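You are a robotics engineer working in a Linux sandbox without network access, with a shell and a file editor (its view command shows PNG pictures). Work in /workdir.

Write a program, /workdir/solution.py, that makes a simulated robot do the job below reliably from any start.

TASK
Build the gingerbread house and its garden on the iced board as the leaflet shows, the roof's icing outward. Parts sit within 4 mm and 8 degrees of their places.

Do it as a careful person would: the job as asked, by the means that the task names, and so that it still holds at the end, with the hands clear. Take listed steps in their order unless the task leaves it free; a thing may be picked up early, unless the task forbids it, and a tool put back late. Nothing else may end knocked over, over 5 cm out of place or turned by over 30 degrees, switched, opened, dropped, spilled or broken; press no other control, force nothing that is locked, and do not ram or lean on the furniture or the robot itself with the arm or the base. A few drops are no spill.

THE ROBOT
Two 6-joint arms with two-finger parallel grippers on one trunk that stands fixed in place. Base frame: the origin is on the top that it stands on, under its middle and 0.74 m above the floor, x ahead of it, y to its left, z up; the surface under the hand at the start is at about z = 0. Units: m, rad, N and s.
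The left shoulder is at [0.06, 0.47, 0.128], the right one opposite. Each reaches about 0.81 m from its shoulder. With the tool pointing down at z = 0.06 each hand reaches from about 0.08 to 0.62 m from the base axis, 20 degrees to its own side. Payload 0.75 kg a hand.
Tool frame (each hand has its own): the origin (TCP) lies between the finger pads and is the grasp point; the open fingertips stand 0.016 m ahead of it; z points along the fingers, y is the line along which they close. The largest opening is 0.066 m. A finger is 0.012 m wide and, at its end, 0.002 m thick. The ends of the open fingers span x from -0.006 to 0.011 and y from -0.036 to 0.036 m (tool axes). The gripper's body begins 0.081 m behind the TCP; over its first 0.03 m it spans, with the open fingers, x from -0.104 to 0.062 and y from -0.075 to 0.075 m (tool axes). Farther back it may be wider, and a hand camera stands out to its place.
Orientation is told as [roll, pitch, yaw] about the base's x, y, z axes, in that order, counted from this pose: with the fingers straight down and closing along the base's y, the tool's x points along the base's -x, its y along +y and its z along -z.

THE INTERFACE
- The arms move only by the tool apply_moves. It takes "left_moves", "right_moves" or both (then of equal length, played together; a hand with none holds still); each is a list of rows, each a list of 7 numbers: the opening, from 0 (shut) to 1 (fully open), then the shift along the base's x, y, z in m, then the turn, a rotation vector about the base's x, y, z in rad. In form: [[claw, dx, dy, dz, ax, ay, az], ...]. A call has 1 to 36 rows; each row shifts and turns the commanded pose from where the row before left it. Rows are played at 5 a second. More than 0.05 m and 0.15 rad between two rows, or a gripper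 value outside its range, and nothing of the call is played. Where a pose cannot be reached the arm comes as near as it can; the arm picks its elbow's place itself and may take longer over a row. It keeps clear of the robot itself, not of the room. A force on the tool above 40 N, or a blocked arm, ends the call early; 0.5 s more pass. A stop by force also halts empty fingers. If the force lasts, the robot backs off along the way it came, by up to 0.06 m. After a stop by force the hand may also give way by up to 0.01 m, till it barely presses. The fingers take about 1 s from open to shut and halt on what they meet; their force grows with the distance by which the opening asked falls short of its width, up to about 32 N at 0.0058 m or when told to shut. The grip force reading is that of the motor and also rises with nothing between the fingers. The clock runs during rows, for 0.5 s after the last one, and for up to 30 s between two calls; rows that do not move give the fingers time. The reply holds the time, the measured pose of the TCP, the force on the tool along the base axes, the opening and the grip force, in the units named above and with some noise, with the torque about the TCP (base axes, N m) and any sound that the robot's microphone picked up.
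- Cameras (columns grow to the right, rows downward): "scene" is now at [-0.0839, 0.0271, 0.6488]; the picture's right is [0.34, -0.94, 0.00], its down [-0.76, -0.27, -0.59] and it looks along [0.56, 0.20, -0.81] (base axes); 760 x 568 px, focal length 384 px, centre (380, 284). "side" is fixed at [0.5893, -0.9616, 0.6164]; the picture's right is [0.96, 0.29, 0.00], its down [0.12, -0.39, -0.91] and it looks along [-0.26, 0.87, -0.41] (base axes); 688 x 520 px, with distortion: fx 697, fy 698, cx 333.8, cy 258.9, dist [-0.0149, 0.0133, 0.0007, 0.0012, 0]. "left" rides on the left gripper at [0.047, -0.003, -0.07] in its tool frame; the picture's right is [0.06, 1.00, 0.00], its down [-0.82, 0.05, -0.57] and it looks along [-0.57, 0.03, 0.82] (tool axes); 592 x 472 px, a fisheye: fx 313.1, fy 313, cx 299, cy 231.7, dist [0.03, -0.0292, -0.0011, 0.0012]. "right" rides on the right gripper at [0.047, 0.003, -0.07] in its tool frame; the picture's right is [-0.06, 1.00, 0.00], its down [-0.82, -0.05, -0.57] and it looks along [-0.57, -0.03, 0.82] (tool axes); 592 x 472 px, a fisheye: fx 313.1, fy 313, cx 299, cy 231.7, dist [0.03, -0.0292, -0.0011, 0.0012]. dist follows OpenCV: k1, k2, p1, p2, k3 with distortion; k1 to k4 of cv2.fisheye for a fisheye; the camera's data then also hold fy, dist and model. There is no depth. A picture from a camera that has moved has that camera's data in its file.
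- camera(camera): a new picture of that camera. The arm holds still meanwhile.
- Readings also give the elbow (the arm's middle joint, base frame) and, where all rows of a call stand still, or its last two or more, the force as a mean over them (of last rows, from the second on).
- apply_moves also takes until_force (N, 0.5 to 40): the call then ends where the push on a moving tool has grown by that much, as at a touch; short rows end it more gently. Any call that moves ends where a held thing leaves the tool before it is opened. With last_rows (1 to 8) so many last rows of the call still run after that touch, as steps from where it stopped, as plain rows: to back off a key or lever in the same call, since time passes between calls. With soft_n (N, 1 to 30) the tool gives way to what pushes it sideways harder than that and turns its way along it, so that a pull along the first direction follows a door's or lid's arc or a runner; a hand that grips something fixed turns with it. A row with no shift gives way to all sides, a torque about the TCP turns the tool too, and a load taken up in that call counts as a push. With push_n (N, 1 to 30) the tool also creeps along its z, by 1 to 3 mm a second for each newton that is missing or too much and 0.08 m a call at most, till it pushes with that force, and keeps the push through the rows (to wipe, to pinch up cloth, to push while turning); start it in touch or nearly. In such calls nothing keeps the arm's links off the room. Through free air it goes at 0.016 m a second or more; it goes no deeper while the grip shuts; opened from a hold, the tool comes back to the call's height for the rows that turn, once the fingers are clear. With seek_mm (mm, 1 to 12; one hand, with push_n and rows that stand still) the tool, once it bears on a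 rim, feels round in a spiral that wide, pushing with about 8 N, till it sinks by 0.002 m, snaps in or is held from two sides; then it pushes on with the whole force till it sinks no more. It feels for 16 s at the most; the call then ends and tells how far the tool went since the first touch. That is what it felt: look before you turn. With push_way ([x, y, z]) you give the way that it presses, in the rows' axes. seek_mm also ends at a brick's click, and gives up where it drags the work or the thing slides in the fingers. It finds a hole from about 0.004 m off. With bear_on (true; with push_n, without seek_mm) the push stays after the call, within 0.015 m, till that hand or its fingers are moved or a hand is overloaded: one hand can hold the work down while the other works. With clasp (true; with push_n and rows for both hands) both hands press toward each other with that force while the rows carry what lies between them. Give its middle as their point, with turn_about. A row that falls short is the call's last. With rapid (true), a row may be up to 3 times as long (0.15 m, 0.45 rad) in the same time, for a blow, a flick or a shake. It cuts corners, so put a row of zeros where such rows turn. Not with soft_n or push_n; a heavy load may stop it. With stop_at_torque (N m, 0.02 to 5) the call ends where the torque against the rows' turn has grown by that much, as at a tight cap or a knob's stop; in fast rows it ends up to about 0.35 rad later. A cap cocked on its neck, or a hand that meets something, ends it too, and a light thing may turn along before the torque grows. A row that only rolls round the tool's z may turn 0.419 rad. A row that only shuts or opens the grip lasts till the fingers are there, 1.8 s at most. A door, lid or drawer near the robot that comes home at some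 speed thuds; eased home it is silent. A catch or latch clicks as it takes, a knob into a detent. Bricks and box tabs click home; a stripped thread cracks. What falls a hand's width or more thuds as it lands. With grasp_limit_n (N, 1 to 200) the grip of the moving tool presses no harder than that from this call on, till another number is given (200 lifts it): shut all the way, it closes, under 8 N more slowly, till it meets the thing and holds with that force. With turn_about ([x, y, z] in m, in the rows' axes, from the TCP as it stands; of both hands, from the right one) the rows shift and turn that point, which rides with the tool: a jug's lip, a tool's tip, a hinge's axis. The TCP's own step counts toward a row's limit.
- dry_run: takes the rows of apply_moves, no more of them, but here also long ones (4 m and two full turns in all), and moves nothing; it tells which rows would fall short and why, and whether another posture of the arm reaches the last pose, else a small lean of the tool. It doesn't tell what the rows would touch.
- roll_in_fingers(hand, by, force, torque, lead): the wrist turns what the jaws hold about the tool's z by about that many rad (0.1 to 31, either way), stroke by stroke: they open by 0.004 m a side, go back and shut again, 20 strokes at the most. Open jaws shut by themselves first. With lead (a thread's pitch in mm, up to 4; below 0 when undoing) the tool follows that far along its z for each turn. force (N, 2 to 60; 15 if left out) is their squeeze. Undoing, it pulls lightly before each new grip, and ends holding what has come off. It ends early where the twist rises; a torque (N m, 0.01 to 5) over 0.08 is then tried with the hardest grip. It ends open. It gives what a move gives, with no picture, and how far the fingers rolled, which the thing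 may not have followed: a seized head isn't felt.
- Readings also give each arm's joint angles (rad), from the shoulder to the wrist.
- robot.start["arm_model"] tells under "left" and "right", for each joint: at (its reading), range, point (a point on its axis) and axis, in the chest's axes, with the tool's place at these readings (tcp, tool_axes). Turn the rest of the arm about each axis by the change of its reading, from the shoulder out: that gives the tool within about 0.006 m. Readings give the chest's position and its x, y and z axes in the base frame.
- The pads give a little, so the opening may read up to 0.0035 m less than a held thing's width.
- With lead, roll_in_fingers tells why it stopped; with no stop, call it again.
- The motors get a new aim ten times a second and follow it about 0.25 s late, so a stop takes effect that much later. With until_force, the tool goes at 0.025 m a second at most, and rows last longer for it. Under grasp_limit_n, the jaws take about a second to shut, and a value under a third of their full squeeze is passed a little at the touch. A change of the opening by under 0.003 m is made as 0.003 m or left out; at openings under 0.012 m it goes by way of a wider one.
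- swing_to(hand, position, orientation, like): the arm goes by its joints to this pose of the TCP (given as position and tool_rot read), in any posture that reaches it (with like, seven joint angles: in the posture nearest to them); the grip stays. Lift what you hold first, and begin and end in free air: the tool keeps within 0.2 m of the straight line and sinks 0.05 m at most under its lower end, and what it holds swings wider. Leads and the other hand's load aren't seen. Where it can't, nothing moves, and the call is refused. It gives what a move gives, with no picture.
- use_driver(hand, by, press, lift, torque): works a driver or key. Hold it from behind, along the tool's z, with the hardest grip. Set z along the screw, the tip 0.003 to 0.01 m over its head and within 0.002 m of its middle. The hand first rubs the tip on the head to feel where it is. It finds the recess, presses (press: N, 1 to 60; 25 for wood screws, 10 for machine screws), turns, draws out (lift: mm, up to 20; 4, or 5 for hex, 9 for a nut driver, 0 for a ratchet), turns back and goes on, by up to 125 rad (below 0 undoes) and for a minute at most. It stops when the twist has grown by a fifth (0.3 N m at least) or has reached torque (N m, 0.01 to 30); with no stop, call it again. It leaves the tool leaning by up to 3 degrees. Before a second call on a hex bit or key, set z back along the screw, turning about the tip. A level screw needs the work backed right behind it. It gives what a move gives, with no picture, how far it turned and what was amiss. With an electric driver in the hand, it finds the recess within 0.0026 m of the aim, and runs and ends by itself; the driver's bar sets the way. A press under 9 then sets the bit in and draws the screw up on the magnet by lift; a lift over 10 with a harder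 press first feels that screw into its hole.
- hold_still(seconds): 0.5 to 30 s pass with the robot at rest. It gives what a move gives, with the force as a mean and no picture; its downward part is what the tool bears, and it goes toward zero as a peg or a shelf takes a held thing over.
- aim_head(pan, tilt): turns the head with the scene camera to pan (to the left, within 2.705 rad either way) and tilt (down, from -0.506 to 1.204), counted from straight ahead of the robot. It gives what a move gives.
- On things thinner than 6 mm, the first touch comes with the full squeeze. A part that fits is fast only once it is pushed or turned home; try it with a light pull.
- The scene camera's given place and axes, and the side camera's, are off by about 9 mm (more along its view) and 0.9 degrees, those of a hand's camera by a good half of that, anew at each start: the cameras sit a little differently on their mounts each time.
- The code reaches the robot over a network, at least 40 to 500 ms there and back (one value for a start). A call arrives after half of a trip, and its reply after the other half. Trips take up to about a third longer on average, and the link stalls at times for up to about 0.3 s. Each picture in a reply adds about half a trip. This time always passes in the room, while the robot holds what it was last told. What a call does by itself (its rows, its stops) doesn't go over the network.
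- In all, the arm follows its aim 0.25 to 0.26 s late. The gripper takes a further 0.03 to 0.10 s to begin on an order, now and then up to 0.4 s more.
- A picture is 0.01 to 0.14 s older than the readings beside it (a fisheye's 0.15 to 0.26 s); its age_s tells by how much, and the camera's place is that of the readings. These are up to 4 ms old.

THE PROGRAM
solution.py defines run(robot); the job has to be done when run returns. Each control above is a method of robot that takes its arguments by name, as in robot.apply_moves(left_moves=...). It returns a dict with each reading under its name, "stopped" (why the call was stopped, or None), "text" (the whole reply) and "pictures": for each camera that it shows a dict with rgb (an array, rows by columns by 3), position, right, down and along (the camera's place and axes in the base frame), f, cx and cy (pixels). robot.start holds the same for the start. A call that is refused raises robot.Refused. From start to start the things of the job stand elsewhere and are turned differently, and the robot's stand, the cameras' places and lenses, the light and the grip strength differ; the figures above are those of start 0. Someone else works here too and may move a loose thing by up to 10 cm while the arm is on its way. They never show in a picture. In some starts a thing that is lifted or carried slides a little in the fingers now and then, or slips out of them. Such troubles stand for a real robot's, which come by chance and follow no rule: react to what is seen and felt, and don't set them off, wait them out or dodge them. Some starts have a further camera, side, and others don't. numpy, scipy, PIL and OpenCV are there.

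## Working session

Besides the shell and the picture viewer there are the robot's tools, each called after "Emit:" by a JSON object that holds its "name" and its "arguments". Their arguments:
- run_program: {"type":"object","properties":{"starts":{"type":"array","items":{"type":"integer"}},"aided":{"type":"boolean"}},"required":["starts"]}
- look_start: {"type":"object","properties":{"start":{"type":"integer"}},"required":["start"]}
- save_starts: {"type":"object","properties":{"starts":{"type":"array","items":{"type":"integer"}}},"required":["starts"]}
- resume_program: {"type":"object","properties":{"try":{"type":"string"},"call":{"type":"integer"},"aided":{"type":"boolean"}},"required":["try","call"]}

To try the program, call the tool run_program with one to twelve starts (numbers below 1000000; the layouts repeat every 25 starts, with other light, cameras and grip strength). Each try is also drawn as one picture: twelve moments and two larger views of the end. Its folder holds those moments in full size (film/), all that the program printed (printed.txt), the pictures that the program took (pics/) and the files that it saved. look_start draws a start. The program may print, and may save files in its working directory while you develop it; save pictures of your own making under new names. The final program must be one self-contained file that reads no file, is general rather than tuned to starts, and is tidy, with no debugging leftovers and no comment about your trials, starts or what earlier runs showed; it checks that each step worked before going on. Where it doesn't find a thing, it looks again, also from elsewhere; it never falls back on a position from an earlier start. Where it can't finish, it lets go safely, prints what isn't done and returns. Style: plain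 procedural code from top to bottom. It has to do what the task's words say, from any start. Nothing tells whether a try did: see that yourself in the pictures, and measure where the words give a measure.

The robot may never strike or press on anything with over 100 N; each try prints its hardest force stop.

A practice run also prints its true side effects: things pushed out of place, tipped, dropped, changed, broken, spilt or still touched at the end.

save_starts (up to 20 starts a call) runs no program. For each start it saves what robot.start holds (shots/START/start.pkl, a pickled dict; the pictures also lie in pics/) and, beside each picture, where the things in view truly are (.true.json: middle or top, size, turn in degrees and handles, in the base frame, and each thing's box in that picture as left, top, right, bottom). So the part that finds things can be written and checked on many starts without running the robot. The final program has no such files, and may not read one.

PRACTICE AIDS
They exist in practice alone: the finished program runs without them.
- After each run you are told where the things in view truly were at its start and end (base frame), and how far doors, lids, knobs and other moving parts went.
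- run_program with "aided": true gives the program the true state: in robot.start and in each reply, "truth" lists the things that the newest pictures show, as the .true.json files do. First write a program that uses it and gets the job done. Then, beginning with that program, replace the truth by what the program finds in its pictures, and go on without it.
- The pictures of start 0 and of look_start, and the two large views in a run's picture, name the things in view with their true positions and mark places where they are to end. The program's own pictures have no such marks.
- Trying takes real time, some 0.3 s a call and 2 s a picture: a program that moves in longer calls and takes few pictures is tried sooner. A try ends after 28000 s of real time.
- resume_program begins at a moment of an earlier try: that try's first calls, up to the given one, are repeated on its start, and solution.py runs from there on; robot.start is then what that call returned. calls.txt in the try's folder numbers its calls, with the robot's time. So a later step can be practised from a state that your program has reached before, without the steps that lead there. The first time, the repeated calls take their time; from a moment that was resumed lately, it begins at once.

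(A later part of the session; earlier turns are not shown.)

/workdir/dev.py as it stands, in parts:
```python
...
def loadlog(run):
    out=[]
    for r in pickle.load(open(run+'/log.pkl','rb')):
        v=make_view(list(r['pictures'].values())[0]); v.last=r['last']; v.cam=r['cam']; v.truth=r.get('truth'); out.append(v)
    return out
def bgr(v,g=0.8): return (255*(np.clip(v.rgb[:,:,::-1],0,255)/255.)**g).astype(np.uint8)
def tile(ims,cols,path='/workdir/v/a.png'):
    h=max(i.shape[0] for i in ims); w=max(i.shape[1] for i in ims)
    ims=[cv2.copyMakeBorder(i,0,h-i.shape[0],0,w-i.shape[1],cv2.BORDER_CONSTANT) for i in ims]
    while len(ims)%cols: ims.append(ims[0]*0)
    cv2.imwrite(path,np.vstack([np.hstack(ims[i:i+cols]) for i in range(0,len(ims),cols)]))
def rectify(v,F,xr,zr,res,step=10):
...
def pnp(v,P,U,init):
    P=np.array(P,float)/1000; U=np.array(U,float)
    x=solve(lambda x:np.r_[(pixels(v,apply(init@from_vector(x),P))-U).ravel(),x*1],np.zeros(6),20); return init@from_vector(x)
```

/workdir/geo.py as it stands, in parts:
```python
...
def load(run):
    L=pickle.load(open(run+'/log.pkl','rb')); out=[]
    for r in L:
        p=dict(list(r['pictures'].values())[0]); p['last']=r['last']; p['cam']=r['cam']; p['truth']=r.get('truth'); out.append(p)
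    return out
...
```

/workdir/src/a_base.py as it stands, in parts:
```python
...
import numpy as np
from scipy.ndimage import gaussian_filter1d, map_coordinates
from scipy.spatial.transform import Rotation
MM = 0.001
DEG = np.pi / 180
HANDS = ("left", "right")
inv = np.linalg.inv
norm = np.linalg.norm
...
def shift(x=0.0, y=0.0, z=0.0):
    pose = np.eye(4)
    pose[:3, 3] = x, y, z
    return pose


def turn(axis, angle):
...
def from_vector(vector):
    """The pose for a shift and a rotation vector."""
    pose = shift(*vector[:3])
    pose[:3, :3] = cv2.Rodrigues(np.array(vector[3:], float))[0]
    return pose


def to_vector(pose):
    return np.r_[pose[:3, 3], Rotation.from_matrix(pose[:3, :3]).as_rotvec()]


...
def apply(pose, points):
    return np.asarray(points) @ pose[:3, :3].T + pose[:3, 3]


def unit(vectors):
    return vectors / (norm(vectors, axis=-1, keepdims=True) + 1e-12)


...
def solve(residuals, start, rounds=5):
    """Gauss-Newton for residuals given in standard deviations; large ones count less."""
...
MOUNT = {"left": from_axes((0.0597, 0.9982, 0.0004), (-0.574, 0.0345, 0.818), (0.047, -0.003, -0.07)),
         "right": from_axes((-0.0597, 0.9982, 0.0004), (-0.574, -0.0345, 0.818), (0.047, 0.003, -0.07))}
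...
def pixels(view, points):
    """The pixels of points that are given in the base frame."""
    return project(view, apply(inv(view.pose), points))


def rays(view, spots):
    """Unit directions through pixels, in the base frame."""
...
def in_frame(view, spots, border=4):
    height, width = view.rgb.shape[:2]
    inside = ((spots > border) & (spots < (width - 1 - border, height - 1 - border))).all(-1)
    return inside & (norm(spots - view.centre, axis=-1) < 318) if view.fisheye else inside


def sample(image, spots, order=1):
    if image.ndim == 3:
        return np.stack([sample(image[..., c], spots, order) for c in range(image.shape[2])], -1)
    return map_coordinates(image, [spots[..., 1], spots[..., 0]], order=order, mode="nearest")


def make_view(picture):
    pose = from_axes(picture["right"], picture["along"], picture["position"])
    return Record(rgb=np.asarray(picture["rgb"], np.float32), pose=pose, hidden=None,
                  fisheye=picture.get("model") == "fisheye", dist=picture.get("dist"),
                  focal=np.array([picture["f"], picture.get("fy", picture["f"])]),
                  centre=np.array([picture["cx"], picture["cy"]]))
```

View /workdir/v/a.png

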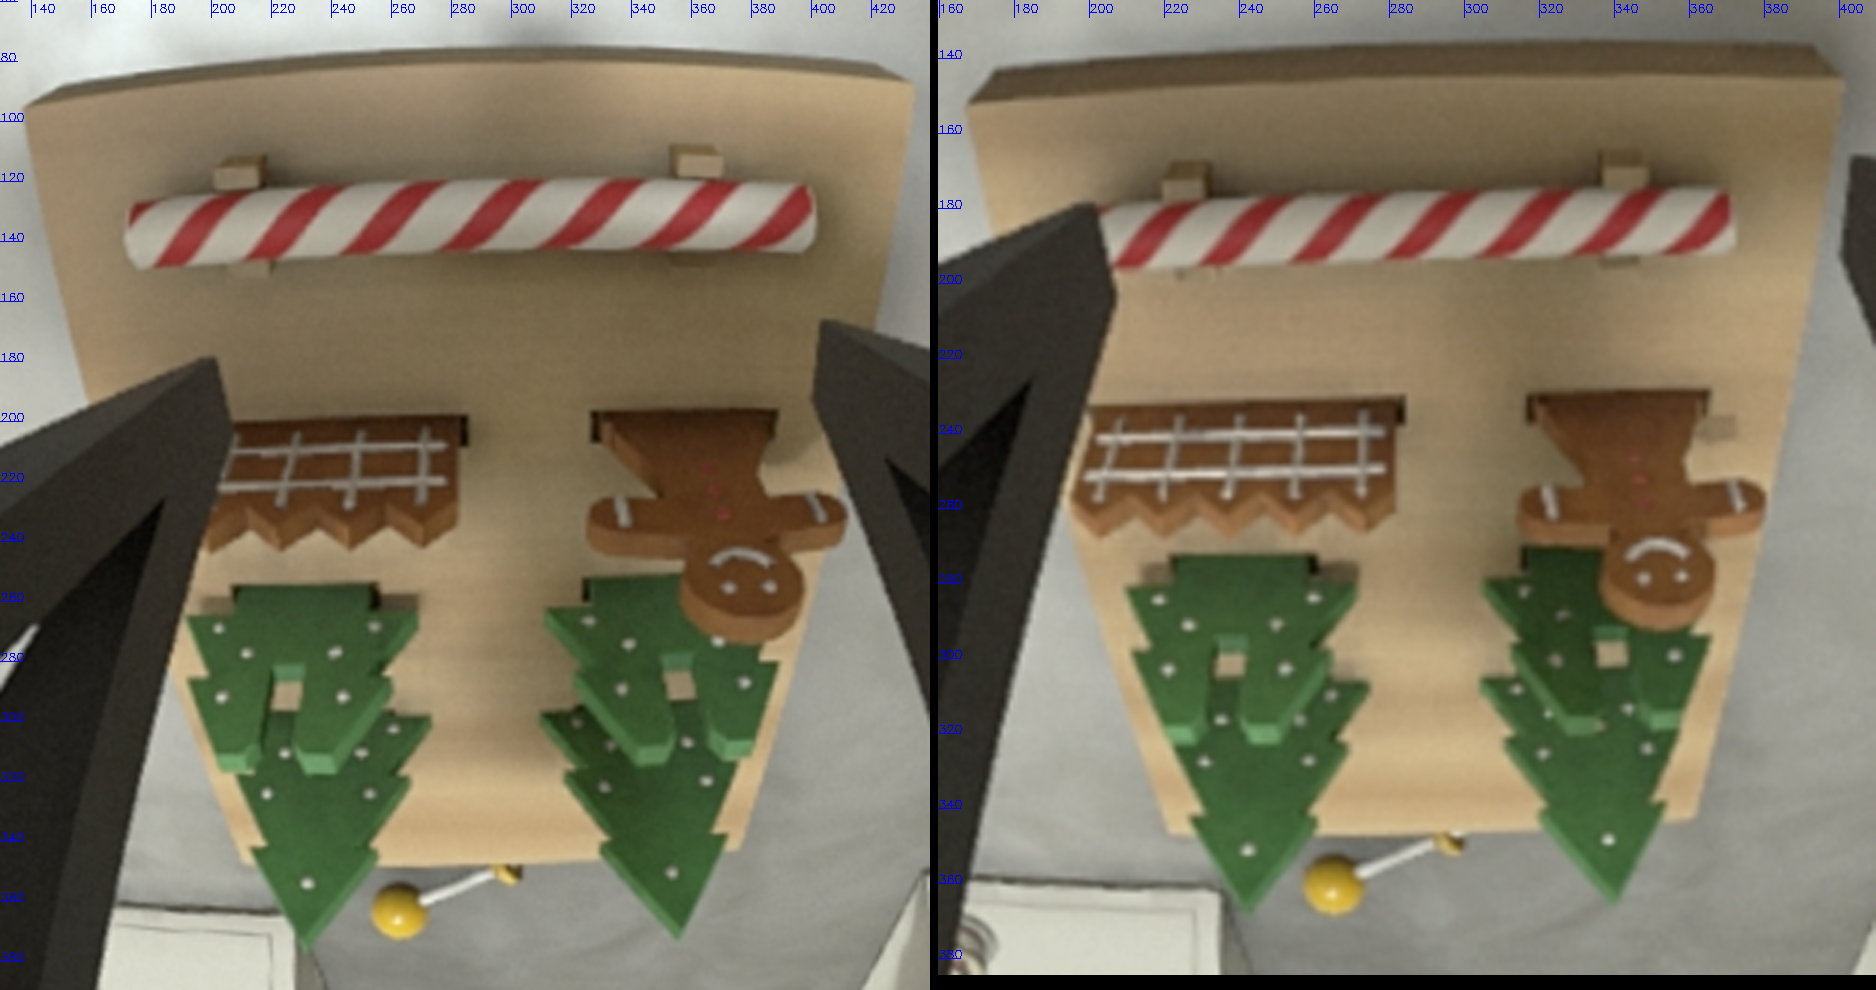

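```bash
cd /workdir && cat > t1.py <<'E'
from dev import *
import collections
acc=collections.defaultdict(list); TR={}
for s in range(25):
    th={}
    for f in glob.glob(f'shots/{s}/pics/*.true.json'):
        for t in json.load(open(f))['things']: th[(t['name'],tuple(t['centre']))]=t
    th=list(th.values()); TR[s]=th
    st=[t for t in th if 'stick' in t['name']]
    if st:
        F=shift(*st[0]['centre'][:2])@turn('z',st[0]['yaw']*DEG)
        for t in th:
            if any(k in t['name'] for k in('tree','man','fence')):
                p=apply(inv(F),t['centre'])*1000; acc[t['name'],p[0]>0].append(np.r_[p,t['yaw']-st[0]['yaw'],np.array(t['foot_top_z'])*1000])
    st=[t for t in th if 'door' in t['name']]
    F=shift(*st[0]['centre'][:2])@turn('z',st[0]['yaw']*DEG)
    for t in th:
        if any(k in t['name'] for k in('wall','roof','gable')):
            p=apply(inv(F),t['centre'])*1000; acc[t['name'],round(p[1]/40)].append(np.r_[p,t['yaw']-st[0]['yaw'],np.array(t['foot_top_z'])*1000])
    print(s,len(th),[(t['centre'],t['yaw']) for t in th if 'loll' in t['name'] or 'board' in t['name']])
pickle.dump(TR,open('truth.pkl','wb'))
for k,v in acc.items(): print(k,len(v),np.mean(v,0),np.std(v,0))
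L=loadlog('runs/005_start0'); v=L[22]
F=shift(0.246,-0.124)@turn('z',-91*DEG)
P=[(-42,143,89),(42,143,89),(60,0,30),(-60,0,30),(10.5,53,56),(23.5,53,56),(36.5,53,56),(49.5,53,56),(-44,53,82.5),(51,95,71),(33,95,71),(-33,95,71),(-51,95,71)]
U=np.array([(678,938),(305,950),(128,237),(815,217),(425,547),(350,549),(280,551),(210,552),(760,641),(235,763),(315,763),(652,752),(730,747)])/3+[129.67,59.67]
G=pnp(v,P,U,F); print((pixels(v,apply(G,np.array(P)/1000))-U).T)
def hit(v,G,uv,z):
    d=rays(v,uv)@G[:3,:3]; o=apply(inv(G),v.pose[:3,3]); return (o+d*((z-o[2])/d[:,2:]))*1000
print(hit(v,G,np.array([(24,104),(913,83),(242,862),(740,850),(215,170),(258,187),(675,152),(722,176),(468,445),(590,440),(778,432),(380,608),(585,600)])/3+[129.67,59.67],0.021))
tile([rectify(v,G@shift(.042,.092,.013),(-35,35),(-2,80),0.14,5),rectify(v,G@shift(.042,.137,.013),(-35,35),(-2,80),0.14,5),rectify(v,G@shift(.0365,.047,.013),(-35,35),(-2,80),0.14,5),rectify(v,G@shift(-.044,.047,.013),(-35,35),(-2,80),0.14,5)],4)
E
python t1.py
```

```text
0 16 [([0.227, 0.148, 0.008], 93.0), ([0.382, 0.071, 0.009], 118.0), ([0.494, -0.142, 0.009], 35.0)]
1 16 [([0.327, 0.157, 0.008], -88.0), ([0.452, 0.044, 0.009], -146.0), ([0.186, -0.248, 0.009], -173.0)]
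2 16 [([0.289, 0.166, 0.008], -89.0), ([0.15, -0.108, 0.009], 97.0), ([0.429, -0.025, 0.009], -106.0)]
3 16 [([0.333, 0.166, 0.008], -89.0), ([0.179, 0.163, 0.009], -114.0), ([0.4, 0.002, 0.009], -43.0)]
4 16 [([0.261, 0.147, 0.008], -19.0), ([0.465, 0.206, 0.009], -36.0), ([0.465, 0.122, 0.009], -116.0)]
5 16 [([0.303, 0.161, 0.008], -86.0), ([0.457, -0.188, 0.009], 12.0), ([0.437, 0.042, 0.009], 144.0)]
6 16 [([0.241, 0.242, 0.008], -179.0), ([0.482, 0.278, 0.009], -53.0), ([0.154, 0.052, 0.009], -44.0)]
7 16 [([0.271, 0.187, 0.008], 169.0), ([0.425, 0.127, 0.009], -166.0), ([0.147, 0.005, 0.009], 120.0)]
8 16 [([0.345, 0.188, 0.008], -92.0), ([0.486, -0.12, 0.009], -10.0), ([0.138, -0.027, 0.009], -18.0)]
9 16 [([0.33, 0.137, 0.008], -90.0), ([0.185, 0.057, 0.009], 170.0), ([0.386, -0.199, 0.02], 178.0)]
10 16 [([0.302, 0.17, 0.008], 12.0), ([0.494, -0.078, 0.009], 23.0), ([0.516, -0.214, 0.009], 161.0)]
11 16 [([0.3, 0.208, 0.008], 5.0), ([0.455, -0.196, 0.009], -142.0), ([0.402, -0.173, 0.009], -97.0)]
12 16 [([0.255, 0.132, 0.008], -7.0), ([0.406, 0.117, 0.009], 177.0), ([0.477, 0.048, 0.009], 27.0)]
13 16 [([0.173, 0.163, 0.008], 93.0), ([0.398, 0.017, 0.009], 111.0), ([0.324, 0.071, 0.009], -176.0)]
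14 16 [([0.313, 0.172, 0.008], -88.0), ([0.465, 0.215, 0.009], 94.0), ([0.162, -0.114, 0.009], -51.0)]
15 16 [([0.338, 0.135, 0.008], -89.0), ([0.169, -0.025, 0.009], 9.0), ([0.393, -0.251, 0.009], -72.0)]
16 16 [([0.292, 0.243, 0.008], -86.0), ([0.455, 0.123, 0.009], 149.0), ([0.467, -0.11, 0.009], 4.0)]
17 16 [([0.292, 0.142, 0.008], -88.0), ([0.309, 0.256, 0.025], -24.0), ([0.406, -0.01, 0.009], -41.0)]
18 16 [([0.253, 0.166, 0.008], -23.0), ([0.085, 0.014, 0.009], -157.0), ([0.482, -0.1, 0.009], 42.0)]
19 16 [([0.359, 0.143, 0.008], -88.0), ([0.148, -0.141, 0.009], -2.0), ([0.445, -0.203, 0.009], 161.0)]
20 16 [([0.249, 0.161, 0.008], 170.0), ([0.465, 0.088, 0.009], 98.0), ([0.267, 0.029, 0.009], 93.0)]
21 16 [([0.283, 0.221, 0.008], -90.0), ([0.16, -0.07, 0.009], 168.0), ([0.456, 0.163, 0.009], -78.0)]
22 16 [([0.342, 0.205, 0.008], 86.0), ([0.192, 0.066, 0.009], 162.0), ([0.341, -0.17, 0.009], -82.0)]
23 16 [([0.193, 0.172, 0.008], 90.0), ([0.194, -0.218, 0.009], -99.0), ([0.437, 0.196, 0.009], -44.0)]
24 16 [([0.266, 0.199, 0.008], -87.0), ([0.434, 0.095, 0.009], 171.0), ([0.126, 0.031, 0.009], -4.0)]
('lower tree half', np.False_) 25 [-42.09  95.06  42.     0.    13.    71.  ] [0.65 0.45 0.   0.   0.   0.  ]
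('pointed tree half', np.False_) 25 [-42.11 140.02  51.     0.    13.    89.  ] [0.88 0.52 0.   0.   0.   0.  ]
('lower tree half', np.True_) 25 [41.89 95.05 42.    0.   13.   71.  ] [0.65 0.41 0.   0.   0.   0.  ]
('pointed tree half', np.True_) 25 [ 41.77 140.1   51.    -0.08  13.    89.  ] [0.85 0.42 0.   0.39 0.   0.  ]
('gingerbread man', np.False_) 25 [-44.03  49.97  47.     0.    13.    82.  ] [0.56 0.46 0.   0.   0.   0.  ]
('gingerbread fence', np.True_) 25 [35.99 50.04 34.    0.   13.   56.  ] [0.49 0.39 0.   0.   0.   0.  ]
('gingerbread side wall', -4) 25 [   0.09 -159.96   48.      0.      8.     88.  ] [0.98 0.27 0.   0.   0.   0.  ]
('gingerbread roof panel', -2) 25 [  0.  -79.9  50.    0.    8.   92. ] [0.63 0.41 0.   0.   0.   0.  ]
('gingerbread door gable', 0) 25 [  0.  -0.  70.   0.   8. 131.] [0. 0. 0. 0. 0. 0.]
('gingerbread side wall', -3) 25 [   0.1  -119.96   48.      0.      8.     88.  ] [0.77 0.4  0.   0.   0.   0.  ]
('gingerbread roof panel', -1) 25 [ -0.11 -40.01  50.     0.     8.    92.  ] [0.47 0.38 0.   0.   0.   0.  ]
('gingerbread window gable', 1) 25 [ -0.16  40.07  70.     0.     8.   131.  ] [0.51 0.34 0.   0.   0.   0.  ]
[[-0.58  0.3   2.19 -1.54 -0.89 -0.1  -0.57 -0.39 -0.55 -1.03  1.62 -0.05  2.8 ]
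 [-0.59  0.08 -2.83 -0.32  0.69  0.64  0.55  0.74  0.92 -0.15 -0.08 -0.11 -0.43]]
[[ 81.05 -23.53  21.  ]
 [-80.43 -24.87  21.  ]
 [ 80.96 216.6   21.  ]
 [-86.95 220.71  21.  ]
 [ 46.26  -6.83  21.  ]
 [ 38.7   -2.99  21.  ]
 [-36.06  -8.18  21.  ]
 [-45.25  -3.93  21.  ]
 [  1.76  54.37  21.  ]
 [-23.79  53.79  21.  ]
 [-64.91  52.4   21.  ]
 [ 23.73 100.29  21.  ]
 [-25.39  99.64  21.  ]]
```

View /workdir/v/a.png

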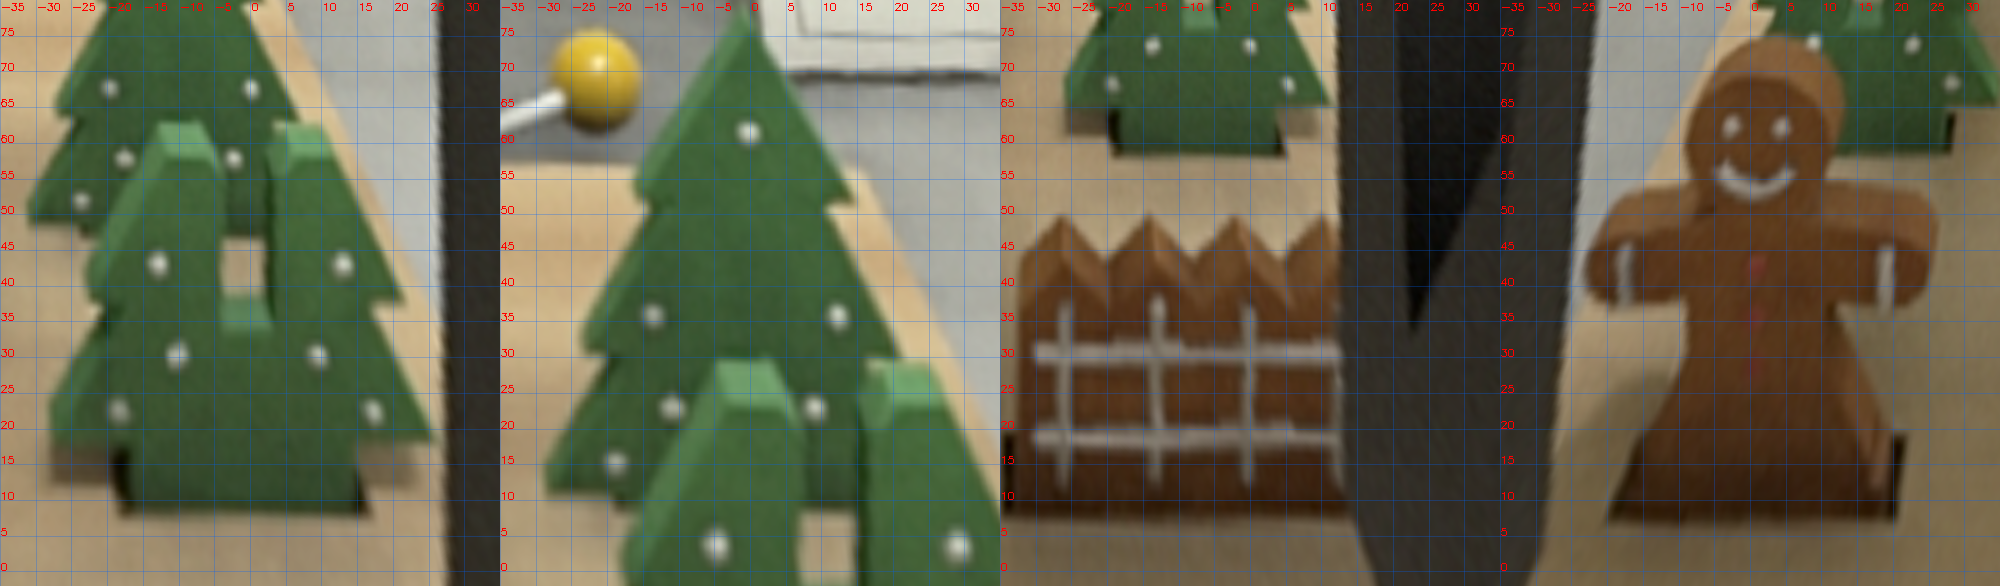

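```bash
cd /workdir && cat > t1.py <<'E'
from dev import *
L=loadlog('runs/005_start0')
def crop(i,x0,y0,w,h,k,flip=0):
    im=cv2.resize(bgr(L[i])[y0:y0+h,x0:x0+w],None,fx=k,fy=k,interpolation=cv2.INTER_CUBIC)
    for x in range(-(-x0//20)*20,x0+w,20): cv2.putText(im,str(x),(int((x-x0+.5)*k),12),0,0.4,(255,0,0),1); im[:18,int((x-x0+.5)*k)]=(255,0,0)
    for y in range(-(-y0//20)*20,y0+h,20): cv2.putText(im,str(y),(0,int((y-y0+.5)*k)),0,0.4,(255,0,0),1); im[int((y-y0+.5)*k),:18]=(255,0,0)
    return im
tile([crop(27,200,60,150,150,4),crop(26,200,55,110,110,5.4),crop(19,80,15,400,250,2.4)],3)
E
python t1.py
```

```text
(no output)
```

View /workdir/v/a.png

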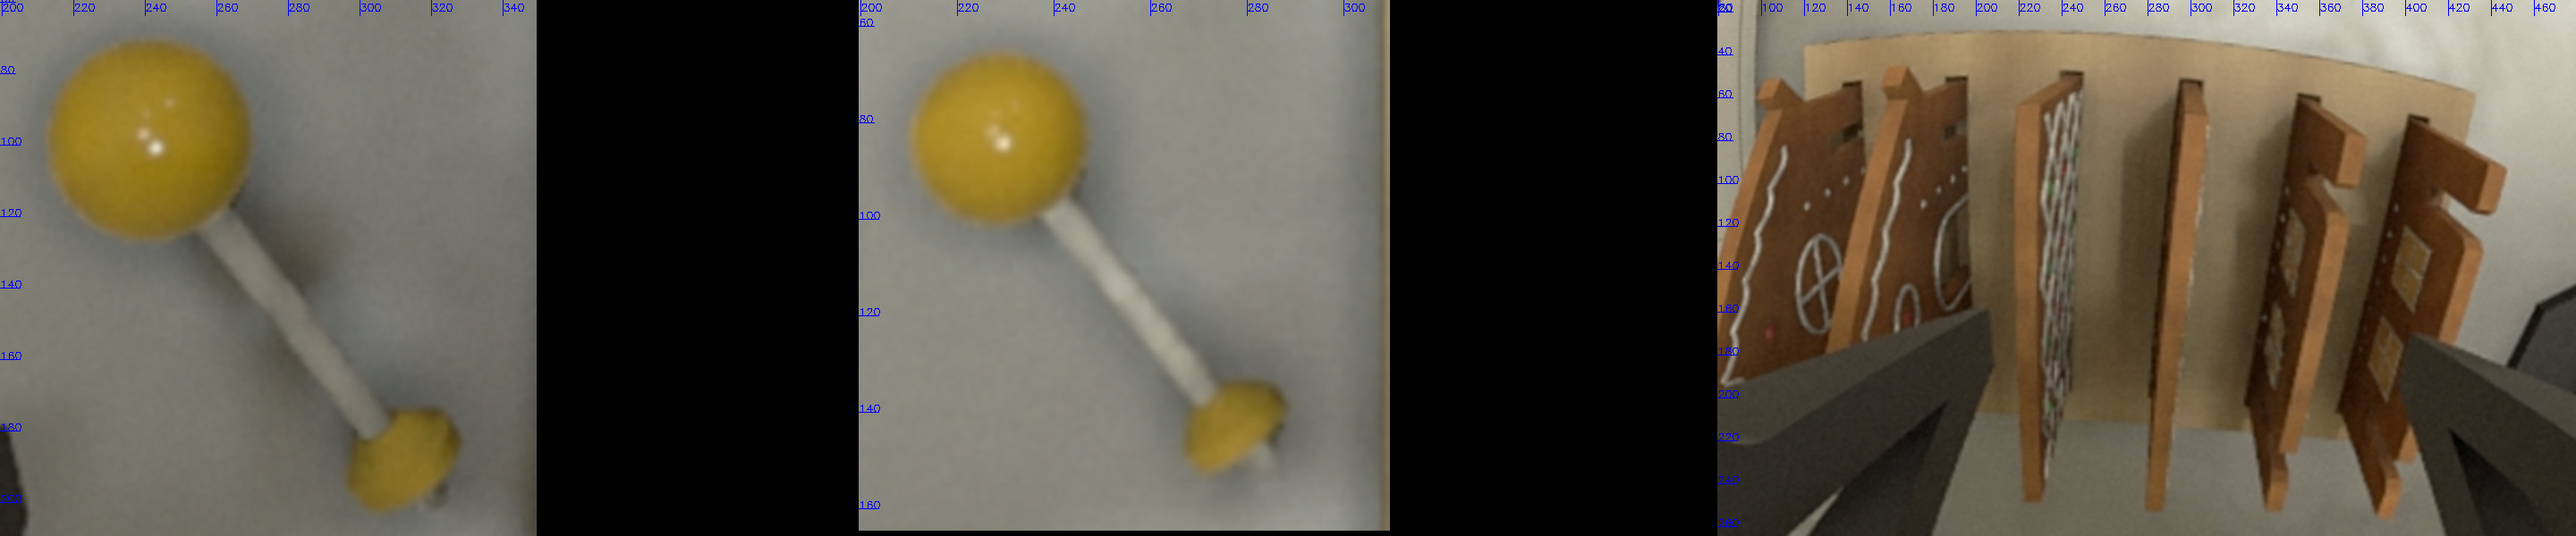

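```bash
cd /workdir && cat > src/b_shapes.py <<'E'


# ---------------------------------------------------------------- shapes
# A shape has a body (an outline in x and z, drawn out along y), points on its surface, and edges.
# Each row of edges holds a point, the normals of the two faces that meet there, and a colour cue.
# A cue weighs the step in log red, green and blue from outside an edge to inside it.

CUES = {"brown": (2.8, 0, -2.8), "wood": (5.0, 0, -5.0), "green": (-3.3, 3.3, 0), "red": (2.5, -2.5, 0),
        "yellow": (0, 2.5, -2.5), "dark": (-1.1, -1.1, -1.1), "white": (0, 3.0, 3.0), "candy": (0, -5.0, 5.0)}
UP = np.array([0.0, 0.0, 1.0])


def spaced(a, b, step):
    """Points at the middles of equal pieces of the line from a to b."""
    a, b = np.array(a, float), np.array(b, float)
    count = max(1, int(round(norm(b - a) / step)))
    return a + (np.arange(count)[:, None] + 0.5) / count * (b - a)


def edge_rows(points_mm, face_a, face_b, cue):
    return np.hstack(np.broadcast_arrays(np.asarray(points_mm) * MM, face_a, face_b, np.array(CUES[cue])))


def mark_rows(points_mm, outward, cue, facing=UP):
    """Edges of something flat that is drawn on a face."""
    return edge_rows(points_mm, facing + 0.001 * outward, 0.001 * outward - facing, cue)


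def slot_mark(x, y, length, width, z):
    corners = np.array([(-length, -width), (length, -width), (length, width), (-length, width)]) / 2 + (x, y)
    rows = []
    for a, b in zip(corners, np.roll(corners, -1, 0)):
        outward = unit(np.array([b[1] - a[1], a[0] - b[0], 0]))
        rows.append(mark_rows(spaced((*a, z), (*b, z), 4), outward, "dark"))
    return np.vstack(rows)


def round_mark(x, y, radius, z):
    angles = np.arange(8) * np.pi / 4
    outward = np.c_[np.cos(angles), np.sin(angles), 0 * angles]
    return mark_rows(outward * radius + (x, y, z), outward, "dark")


def mirrored(half):
    return np.array(half + [(-x, z) for x, z in half[::-1] if x], float)


def arc(x, z, radius, first, last, count):
    angles = np.linspace(first, last, count) * DEG
    return list(zip(x + radius * np.cos(angles), z + radius * np.sin(angles)))


def prism(half_outline, thickness, cue, step=2.5):
    """A plate from the right half of its outline, listed anticlockwise, in mm."""
    outline, y = mirrored(half_outline), thickness / 2
    corners = np.c_[outline[:, 0], 0 * outline[:, 0], outline[:, 1]]
    runs = unit(np.roll(corners, -1, 0) - corners)
    rims, across = np.cross(runs, (0, -1, 0)), np.array([0, 1.0, 0])
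    edges, surface = [], []
    for k, (a, b) in enumerate(zip(corners, np.roll(corners, -1, 0))):
        for side in (across, -across):
            edges.append(edge_rows(spaced(a, b, step) + side * y, side, rims[k], cue))
        if runs[k] @ rims[k - 1] < 0:
            edges.append(edge_rows(spaced(a - across * (y - 1), a + across * (y - 1), step * 0.6),
                                   rims[k - 1], rims[k], cue))
        for depth in np.linspace(-y, y, 2 + int(thickness / 7)):
            surface.append(np.vstack([a, spaced(a, b, 2 * step)]) + across * depth)
    low, high = outline.min(0), outline.max(0)
    surface += [[(x, -y, z), (x, y, z)] for x in np.arange(low[0], high[0], 2 * step)
                for z in np.arange(low[1], high[1], 2 * step)
                if cv2.pointPolygonTest(np.float32(outline), (x, z), True) > 1]
    return Record(outline=outline * MM, half=y * MM, cue=cue, round=False, height=high[1] * MM,
                  edges=np.vstack(edges), surface=np.vstack(surface) * MM)


def lathe(pieces):
    """A round thing about z from pieces, each a list of (radius, z) in mm with the cues of its outline."""
    angles = np.arange(24) * np.pi / 12
    radial = np.c_[np.cos(angles), np.sin(angles), 0 * angles]
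    between = unit(radial + np.roll(radial, 1, 0))
    edges, surface = [], []
    for profile, cues in pieces:
        profile = np.array(profile, float)
        runs = unit(np.diff(profile, axis=0))
        facets = [between * run[1] - UP * run[0] for run in runs]
        for k, facet in enumerate(facets):
            for radius, z in spaced(profile[k], profile[k + 1], 2.5):
                surface.append(radial[::3] * radius + UP * z)
                edges += [edge_rows(radial * radius + UP * z, facet, np.roll(facet, -1, 0), cue) for cue in cues]
            if k:
                ring = between * profile[k, 0] + UP * profile[k, 1]
                edges += [edge_rows(ring, facets[k - 1], facet, cue) for cue in cues]
    outline = mirrored([corner for profile, _ in pieces for corner in profile]) * MM
    return Record(outline=outline, half=outline[:, 0].max(), cue=pieces[-1][1][0], round=True,
                  height=outline[:, 1].max(), edges=np.vstack(edges), surface=np.vstack(surface) * MM)


def slab(width, length, height, cue, marks):
    shape = prism([(width / 2, 0), (width / 2, height)], length, cue, step=4)
    shape.edges = np.vstack([shape.edges] + marks)
    return shape


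def notch(x, mouth, root):
    """A slot for a crossing plate, met from the left at the bottom or from the right at the top."""
    s = np.sign(root - mouth)
    side = [(-5.7, mouth), (-3.7, mouth + 3 * s), (-3.7, root)]
    return [(x + s * dx, z) for dx, z in side + [(-dx, z) for dx, z in side[::-1]]]


def gable(door):
    return prism(door + notch(43, 0, 37.5) + [(60, 0), (60, 53), (71, 67), (66, 72), (60, 67.5), (0, 123)], 6, "brown")


def lollipop(colour):
    collar = [(2, 8), (7, 8), (7, 11), (4.5, 15), (2, 15)]
    return lathe([([(0, 0), (2, 0), (2, 8)], []), (collar, [colour]), ([(2, 15), (2, 46)], []),
                  (arc(0, 57, 11, -80, 90, 13), [colour])])


WALL = prism([(62, 0), (62, 80)] + notch(43, 80, 43.5), 6, "brown")
DOOR_GABLE = gable(arc(0, 33, 14, 75, 0, 6) + [(14, 0)])
WINDOW_GABLE = gable([])
ROOF = prism([(62, 0), (62, 84)], 6, "brown")
LOWER_TREE = prism([(16, 0), (16, 18), (28, 18), (19, 38), (22, 38), (11, 58)] + notch(0, 58, 34)[:3], 6, "green")
POINTED_TREE = prism(notch(0, 0, 26)[3:] + [(16, 0), (16, 10), (28, 10), (19, 30), (22, 30), (11, 50), (15, 50),
                                            (0, 76)], 6, "green")
MAN = prism([(18, 0), (18, 12), (10, 30), (10, 38)] + arc(19.5, 43, 5, -90, 90, 7) + [(6, 48)]
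            + arc(0, 59.5, 10, -50, 70, 7) + [(0, 69.5)], 6, "brown")
FENCE = prism([(32.5, 0), (32.5, 35), (26, 43), (19.5, 35), (13, 43), (6.5, 35), (0, 43)], 6, "brown")
STICK = lathe([([(0, 0), (6, 0), (6, 120), (0, 120)], ["candy", "red"])])
LOLLIPOPS = {"yellow": lollipop("yellow"), "red": lollipop("red")}

BOARD = slab(280, 210, 16, "white",
             [slot_mark(x, 32, 7.4, 126.4, 16) for x in (-43, 43)]
             + [slot_mark(x, 20, 34.4, 7.4, 16) for x in (-107, 107)]
             + [slot_mark(-58, -75, 38.4, 7.4, 16), slot_mark(58, -75, 67.4, 7.4, 16)]
             + [round_mark(x, -72, 2.7, 16) for x in (-122, 122)]
             + [round_mark(4 * (-1) ** k, -28 - 16 * k, 6, 16) for k in range(5)])
RACK = slab(150, 250, 16, "wood", [])
TRAY = slab(164, 240, 21, "wood", [])
E
cat > src/c_vision.py <<'E'


# ---------------------------------------------------------------- fitting shapes to pictures

FINGER = np.array([(-1.6, 0, 15.1), (9, 0, 15.1), (8.6, 2.4, 15), (-1.6, 2.4, 15), (-25, 6.5, -50), (-21, 26.5, -42),
                   (19.8, 26.5, -42), (21, 5.7, -42), (28, 7, -54), (28, 30, -54), (-25, 30, -54)]) * MM
FINGER_LINES = [((-2.3, 0.15, 12), (-24.3, 6.3, -48), (-1, 0, 0)), ((1, 0, 15.1), (7, 0, 15.1), (0, -0.5, 1)),
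                ((9, 3.4, 11.8), (17.6, 21.7, -30.8), (1, 1, 0.3))]
RANDOM = np.random.default_rng(0)


def spread(shift_mm, turn_deg, about=(0, 0, 0)):
    """The covariance of a pose that may be shifted, and turned about a point, by so much."""
    sizes = np.r_[np.broadcast_to(shift_mm, 3) * MM, np.broadcast_to(turn_deg, 3) * DEG]
    return carried(shift(*about), np.diag(sizes ** 2))


def adjoint(pose):
    rotation = pose[:3, :3]
    return np.block([[rotation, np.cross(pose[:3, 3], rotation.T).T], [np.zeros((3, 3)), rotation]])


def carried(pose, covariance):
    """A covariance, told in the frame in which its own frame has this pose."""
    return adjoint(pose) @ covariance @ adjoint(pose).T


def moved_edges(pose, edges):
    turned = edges[:, :9].reshape(-1, 3, 3) @ pose[:3, :3].T
    turned[:, 0] += pose[:3, 3]
    return np.c_[turned.reshape(-1, 9), edges[:, 9:]]


def finger_points(gap, side):
    return (FINGER + (0, gap / 2, 0)) * (1, side, 1)


def cover(view, points, margin=4):
    """Mark what a convex body takes up in the picture as hidden."""
    points = np.vstack([(1 - t) * points[:, None] + t * points[None] for t in (0, 0.25, 0.5)]).reshape(-1, 3)
    hull = cv2.convexHull(np.int32(pixels(view, points)))
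    cv2.fillConvexPoly(view.hidden, hull, 1)
    cv2.polylines(view.hidden, [hull], True, 1, 2 * margin)


def hits(shape, pose, eye, points, beyond):
    """Which rays from the eye pass through the body before they reach their points, or at all if beyond."""
    eye, points = apply(inv(pose), eye), apply(inv(pose), points)
    ray = points - eye + 1e-12
    enter, leave = np.sort([(y - eye[1]) / ray[:, 1] for y in (-shape.half, shape.half)], 0)
    enter, leave = np.maximum(enter, 0), np.minimum(leave, np.inf if beyond else 1)
    corner, run = shape.outline - eye[::2], np.roll(shape.outline, -1, 0) - shape.outline
    area = np.outer(ray[:, 0], run[:, 1]) - np.outer(ray[:, 2], run[:, 0]) + 1e-18
    reach = (corner[:, 0] * run[:, 1] - corner[:, 1] * run[:, 0]) / area
    part = (np.outer(ray[:, 2], corner[:, 0]) - np.outer(ray[:, 0], corner[:, 1])) / area
    crossing = (part >= 0) & (part < 1)
    before, within = (crossing & (reach < enter[:, None])).sum(1), (crossing & (reach < leave[:, None])).sum(1)
    return (enter < leave) & ((before % 2 == 1) | (within > before))


def contour(view, edges, pose, bodies):
    """The edges that show as outlines, with their pixels and with how these follow a small move of the pose.

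    Each body that may hide them is (shape, pose, margin in pixels, whether it also blinds edges before it)."""
    eye = view.pose[:3, 3]
    to_eye = unit(apply(inv(pose), eye) - edges[:, :3])
    a, b = (edges[:, 3:6] * to_eye).sum(1), (edges[:, 6:9] * to_eye).sum(1)
    index = np.flatnonzero(a * b < 0)
    outward = unit(edges[index, 3:6] * abs(b[index, None]) + edges[index, 6:9] * abs(a[index, None]))
    points, step = apply(pose, edges[index, :3]), outward @ pose[:3, :3].T
    spots = pixels(view, points)
    way = (pixels(view, points + 1e-5 * step) - spots) / 1e-5
    gain = norm(way, axis=1, keepdims=True) + 1e-9
    shown = in_frame(view, spots) & ((points - eye) @ view.pose[:3, 2] > 0.02) & (sample(view.hidden, spots, 0) == 0)
    for shape, place, margin, beyond in bodies:
        for offset in {0.3, margin, -margin} - {0}:
            probes = points + step / gain * offset
            shown[shown] = ~hits(shape, place, eye, probes[shown] + 0.004 * (eye - probes[shown]), beyond)
    slope = gain * np.c_[outward, np.cross(edges[index, :3], outward)]
    return Record(index=index[shown], spots=spots[shown], way=(way / gain)[shown], slope=slope[shown],
                  cues=edges[index[shown], 9:])


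def responses(view, outline, reach):
    """Along each outline's normal, in half pixels: how well each place fits the cue, and its sharpness."""
    steps = np.arange(-2 * reach - 8, 2 * reach + 9) / 2
    colours = sample(view.rgb, outline.spots[:, None] + steps[:, None] * outline.way[:, None])
    level = np.einsum("nmc,nc->nm", np.log(gaussian_filter1d(colours, 1.2, axis=1) + 12), outline.cues)
    fitting = np.clip(level[:, 4:-12] - level[:, 12:-4], 0, 1)
    sharpness = norm(gaussian_filter1d(colours, 1.5, axis=1, order=1), axis=2)
    left, middle, right = sharpness[:, 7:-9], sharpness[:, 8:-8], sharpness[:, 9:-7]
    peak = (middle > left) & (middle >= right)
    offsets = steps[8:-8] + 0.25 * (left - right) / np.minimum(left - 2 * middle + right, -1e-6)
    return peak * fitting * np.clip(middle / 2.5, 0, 1), offsets


def best_guess(strength, slope, centre, covariance, reach):
    """The move that brings most outlines onto edges, found by drawing ever closer guesses."""
    prior, best, scatter = inv(covariance), centre, covariance
    for blur in np.geomspace(max(reach / 2.5, 2.5), 2, 5):
        table = np.minimum(gaussian_filter1d(strength, blur, axis=1, mode="constant") * blur * 2.5, 1)
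        guesses = best + RANDOM.standard_normal((500, 6)) @ np.linalg.cholesky(scatter).T
        guesses[0] = best
        columns = np.clip(np.rint(2 * (guesses @ slope.T + reach)), 0, 4 * reach).astype(int)
        score = table[np.arange(len(table)), columns].mean(1) * 60
        score -= 0.5 * np.einsum("ki,ij,kj->k", guesses - centre, prior, guesses - centre)
        elite = guesses[np.argsort(-score)[:25]]
        best, scatter = elite[:4].mean(0), np.cov(elite.T) * 1.3 + 1e-6 * covariance
    return best


def fit(view, edges, prior, covariance, others=(), own=()):
    """Fit a pose to the picture, from a prior pose and its covariance.

    Gives the pose, its information from the picture alone, and the count and share of the outlines found."""
    pose, swell, information = prior, 0.0, np.zeros((6, 6))
    result = Record(pose=prior, information=information, count=0, share=0.0, expected=0)
    for stage, shrink in enumerate((1, 0.3, 0.1, 0, 0, 0)):
        bodies = list(others) + [(shape, pose @ place, margin, True) for shape, place, margin in own]
        outline = contour(view, edges, pose, bodies)
        result.expected = len(outline.spots)
        if result.expected < 6:
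            return result
        doubt = np.sqrt(np.einsum("ni,ij,nj->n", outline.slope, covariance, outline.slope))
        reach = int(np.clip(3 * shrink * np.median(doubt), 3, 60))
        strength, offsets = responses(view, outline, reach)
        back = to_vector(inv(pose) @ prior)
        if shrink:
            some = slice(None, None, 1 + len(strength) // 200)
            pose = pose @ from_vector(best_guess(strength[some], outline.slope[some], back * (stage == 0),
                                                 covariance * shrink ** 2, reach))
            continue
        rows, width = np.arange(len(strength)), 2.5 / (stage - 2)
        columns = np.argmax(strength * np.exp(-0.5 * (offsets / (width + 1)) ** 2), 1)
        strength, offsets = strength[rows, columns], offsets[rows, columns]
        strength *= strength > 0.3
        slope, move = np.c_[outline.slope, np.ones(len(rows))], np.r_[np.zeros(6), swell]
        belief = block_diag(inv(covariance), 1 / 0.25 ** 2)
        for _ in range(4):
            misfit = offsets - slope @ move
            weights = strength / (1 + (misfit / (0.45 * width)) ** 2) ** 2 / (0.3 ** 2 * (1 + len(rows) / 60))
            normal = slope.T * weights @ slope
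            move = np.linalg.solve(normal + belief, slope.T * weights @ offsets + belief @ np.r_[back, 0])
        pose, swell = pose @ from_vector(move[:6]), move[6]
    found = (strength > 0) & (abs(misfit) < 0.8)
    information = normal[:6, :6] - np.outer(normal[6, :6], normal[6, :6]) / (normal[6, 6] + belief[6, 6])
    return Record(pose=pose, information=information, count=found.sum(), share=found.mean(), expected=len(found),
                  outline=outline, misfit=misfit, found=found, swell=swell)
E
sed -i 's/^from scipy.ndimage/from scipy.linalg import block_diag\nfrom scipy.ndimage/; s/hidden=None,/hidden=np.zeros(np.shape(picture["rgb"])[:2], np.uint8),/' src/a_base.py
cat >> dev.py <<'E'
def draw(v,fits,k=2,crop=None):
    im=bgr(v); im[v.hidden>0]//=2; im=cv2.resize(im,None,fx=k,fy=k,interpolation=cv2.INTER_CUBIC)
    for f in fits:
        if not hasattr(f,'outline'): continue
        for s,ok in zip(f.outline.spots,f.found): cv2.circle(im,tuple(np.int32((s+.5)*k*4-2)),4,(255,255,0) if ok else (255,0,255),-1,cv2.LINE_AA,2)
    if crop: im=im[int(crop[1]*k):int(crop[3]*k),int(crop[0]*k):int(crop[2]*k)]
    return im
def mm(p): return np.round(to_vector(p)*np.r_[[1000]*3,[1/DEG]*3],2)
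FQ,FV=pickle.load(open('/workdir/fing.pkl','rb'))
def truemount(L,s):
    for v in L:
        if v.cam not in HANDS: continue
        v.tool=v.pose@inv(MOUNT[v.cam]); v.pose=v.pose@from_vector(FV[2*s+(v.cam=='right')]); v.gap=v.last[v.cam+'_finger_gap']
        for sd in(1,-1): cover(v,apply(v.tool,finger_points(v.gap,sd)))
    return L
E
cat > t1.py <<'E'
from dev import *
import time
L=truemount(loadlog('runs/005_start0'),0)
B=shift(.227,.148)@turn('z',93*DEG); R=shift(.404,.452)@turn('z',-83*DEG)@shift(y=-.06); T=shift(.246,-.124)@turn('z',-91*DEG)@shift(y=.095)
rack=[(s,shift(0,-.1+.04*k,.008)) for k,s in enumerate((WALL,WALL,ROOF,ROOF,DOOR_GABLE,WINDOW_GABLE))]
tray=[(MAN,shift(-.044,-.045,.013)),(FENCE,shift(.036,-.045,.013))]+[(s,shift(x,y,.013)) for x in(-.042,.042) for s,y in((LOWER_TREE,0),(POINTED_TREE,.045))]+[(STICK,shift(-.06,-.095,.03)@turn('y',np.pi/2))]
ims=[]
for i,base,P,parts in [(i,BOARD,B,[]) for i in(8,11)]+[(i,RACK,R,rack) for i in(16,17,19,20)]+[(i,TRAY,T,tray) for i in(21,22,24,25,23,26)]:
    v=L[i]; t=time.time()
    E=np.vstack([base.edges]+[moved_edges(p,s.edges) for s,p in parts])
    f=fit(v,E,P,carried(inv(P)@v.tool,spread(6,2.5,(0,0,-.2))),own=[(base,np.eye(4),0)]+[(s,p,0) for s,p in parts if not s.round])
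    print(i,f.count,f.expected,round(f.swell,2),mm(inv(P)@f.pose),round(time.time()-t,2)); ims.append(draw(v,[f],1.1,(60,0,520,400)))
tile(ims,4)
E
python t1.py
```

```text
8 126 190 -0.0 [-14.19   3.83   0.23   0.17   2.93  -1.83] 0.04
11 84 104 -0.01 [-7.26  0.77 -3.59  0.06  2.91 -1.68] 0.03
16 158 335 -0.0 [12.05  4.48  3.12  1.78  0.02 -3.6 ] 0.06
17 187 368 -0.03 [ 8.78  1.16  4.71  1.08  0.52 -3.05] 0.06
19 252 412 0.14 [10.97  2.49  0.2   0.83 -2.55 -2.52] 0.06
20 328 438 -0.19 [ 5.6   3.91  0.69  1.49 -3.57 -2.65] 0.06
21 241 272 -0.1 [20.25 -1.06 -2.93 -1.61 -2.   -2.23] 0.04
22 223 249 -0.07 [16.36 -1.06 -2.4  -1.81 -1.7  -2.31] 0.04
24 182 207 0.11 [ 9.72 -2.01  3.57 -2.86 -1.79 -0.91] 0.04
25 240 267 0.07 [10.6  -1.68 -0.84 -2.18 -0.76 -2.18] 0.05
23 147 158 -0.01 [10.93 -4.46  0.35 -2.06 -1.45 -2.24] 0.04
26 122 127 0.05 [ 2.58 -3.56  5.82 -2.2  -0.93 -1.91] 0.04
```

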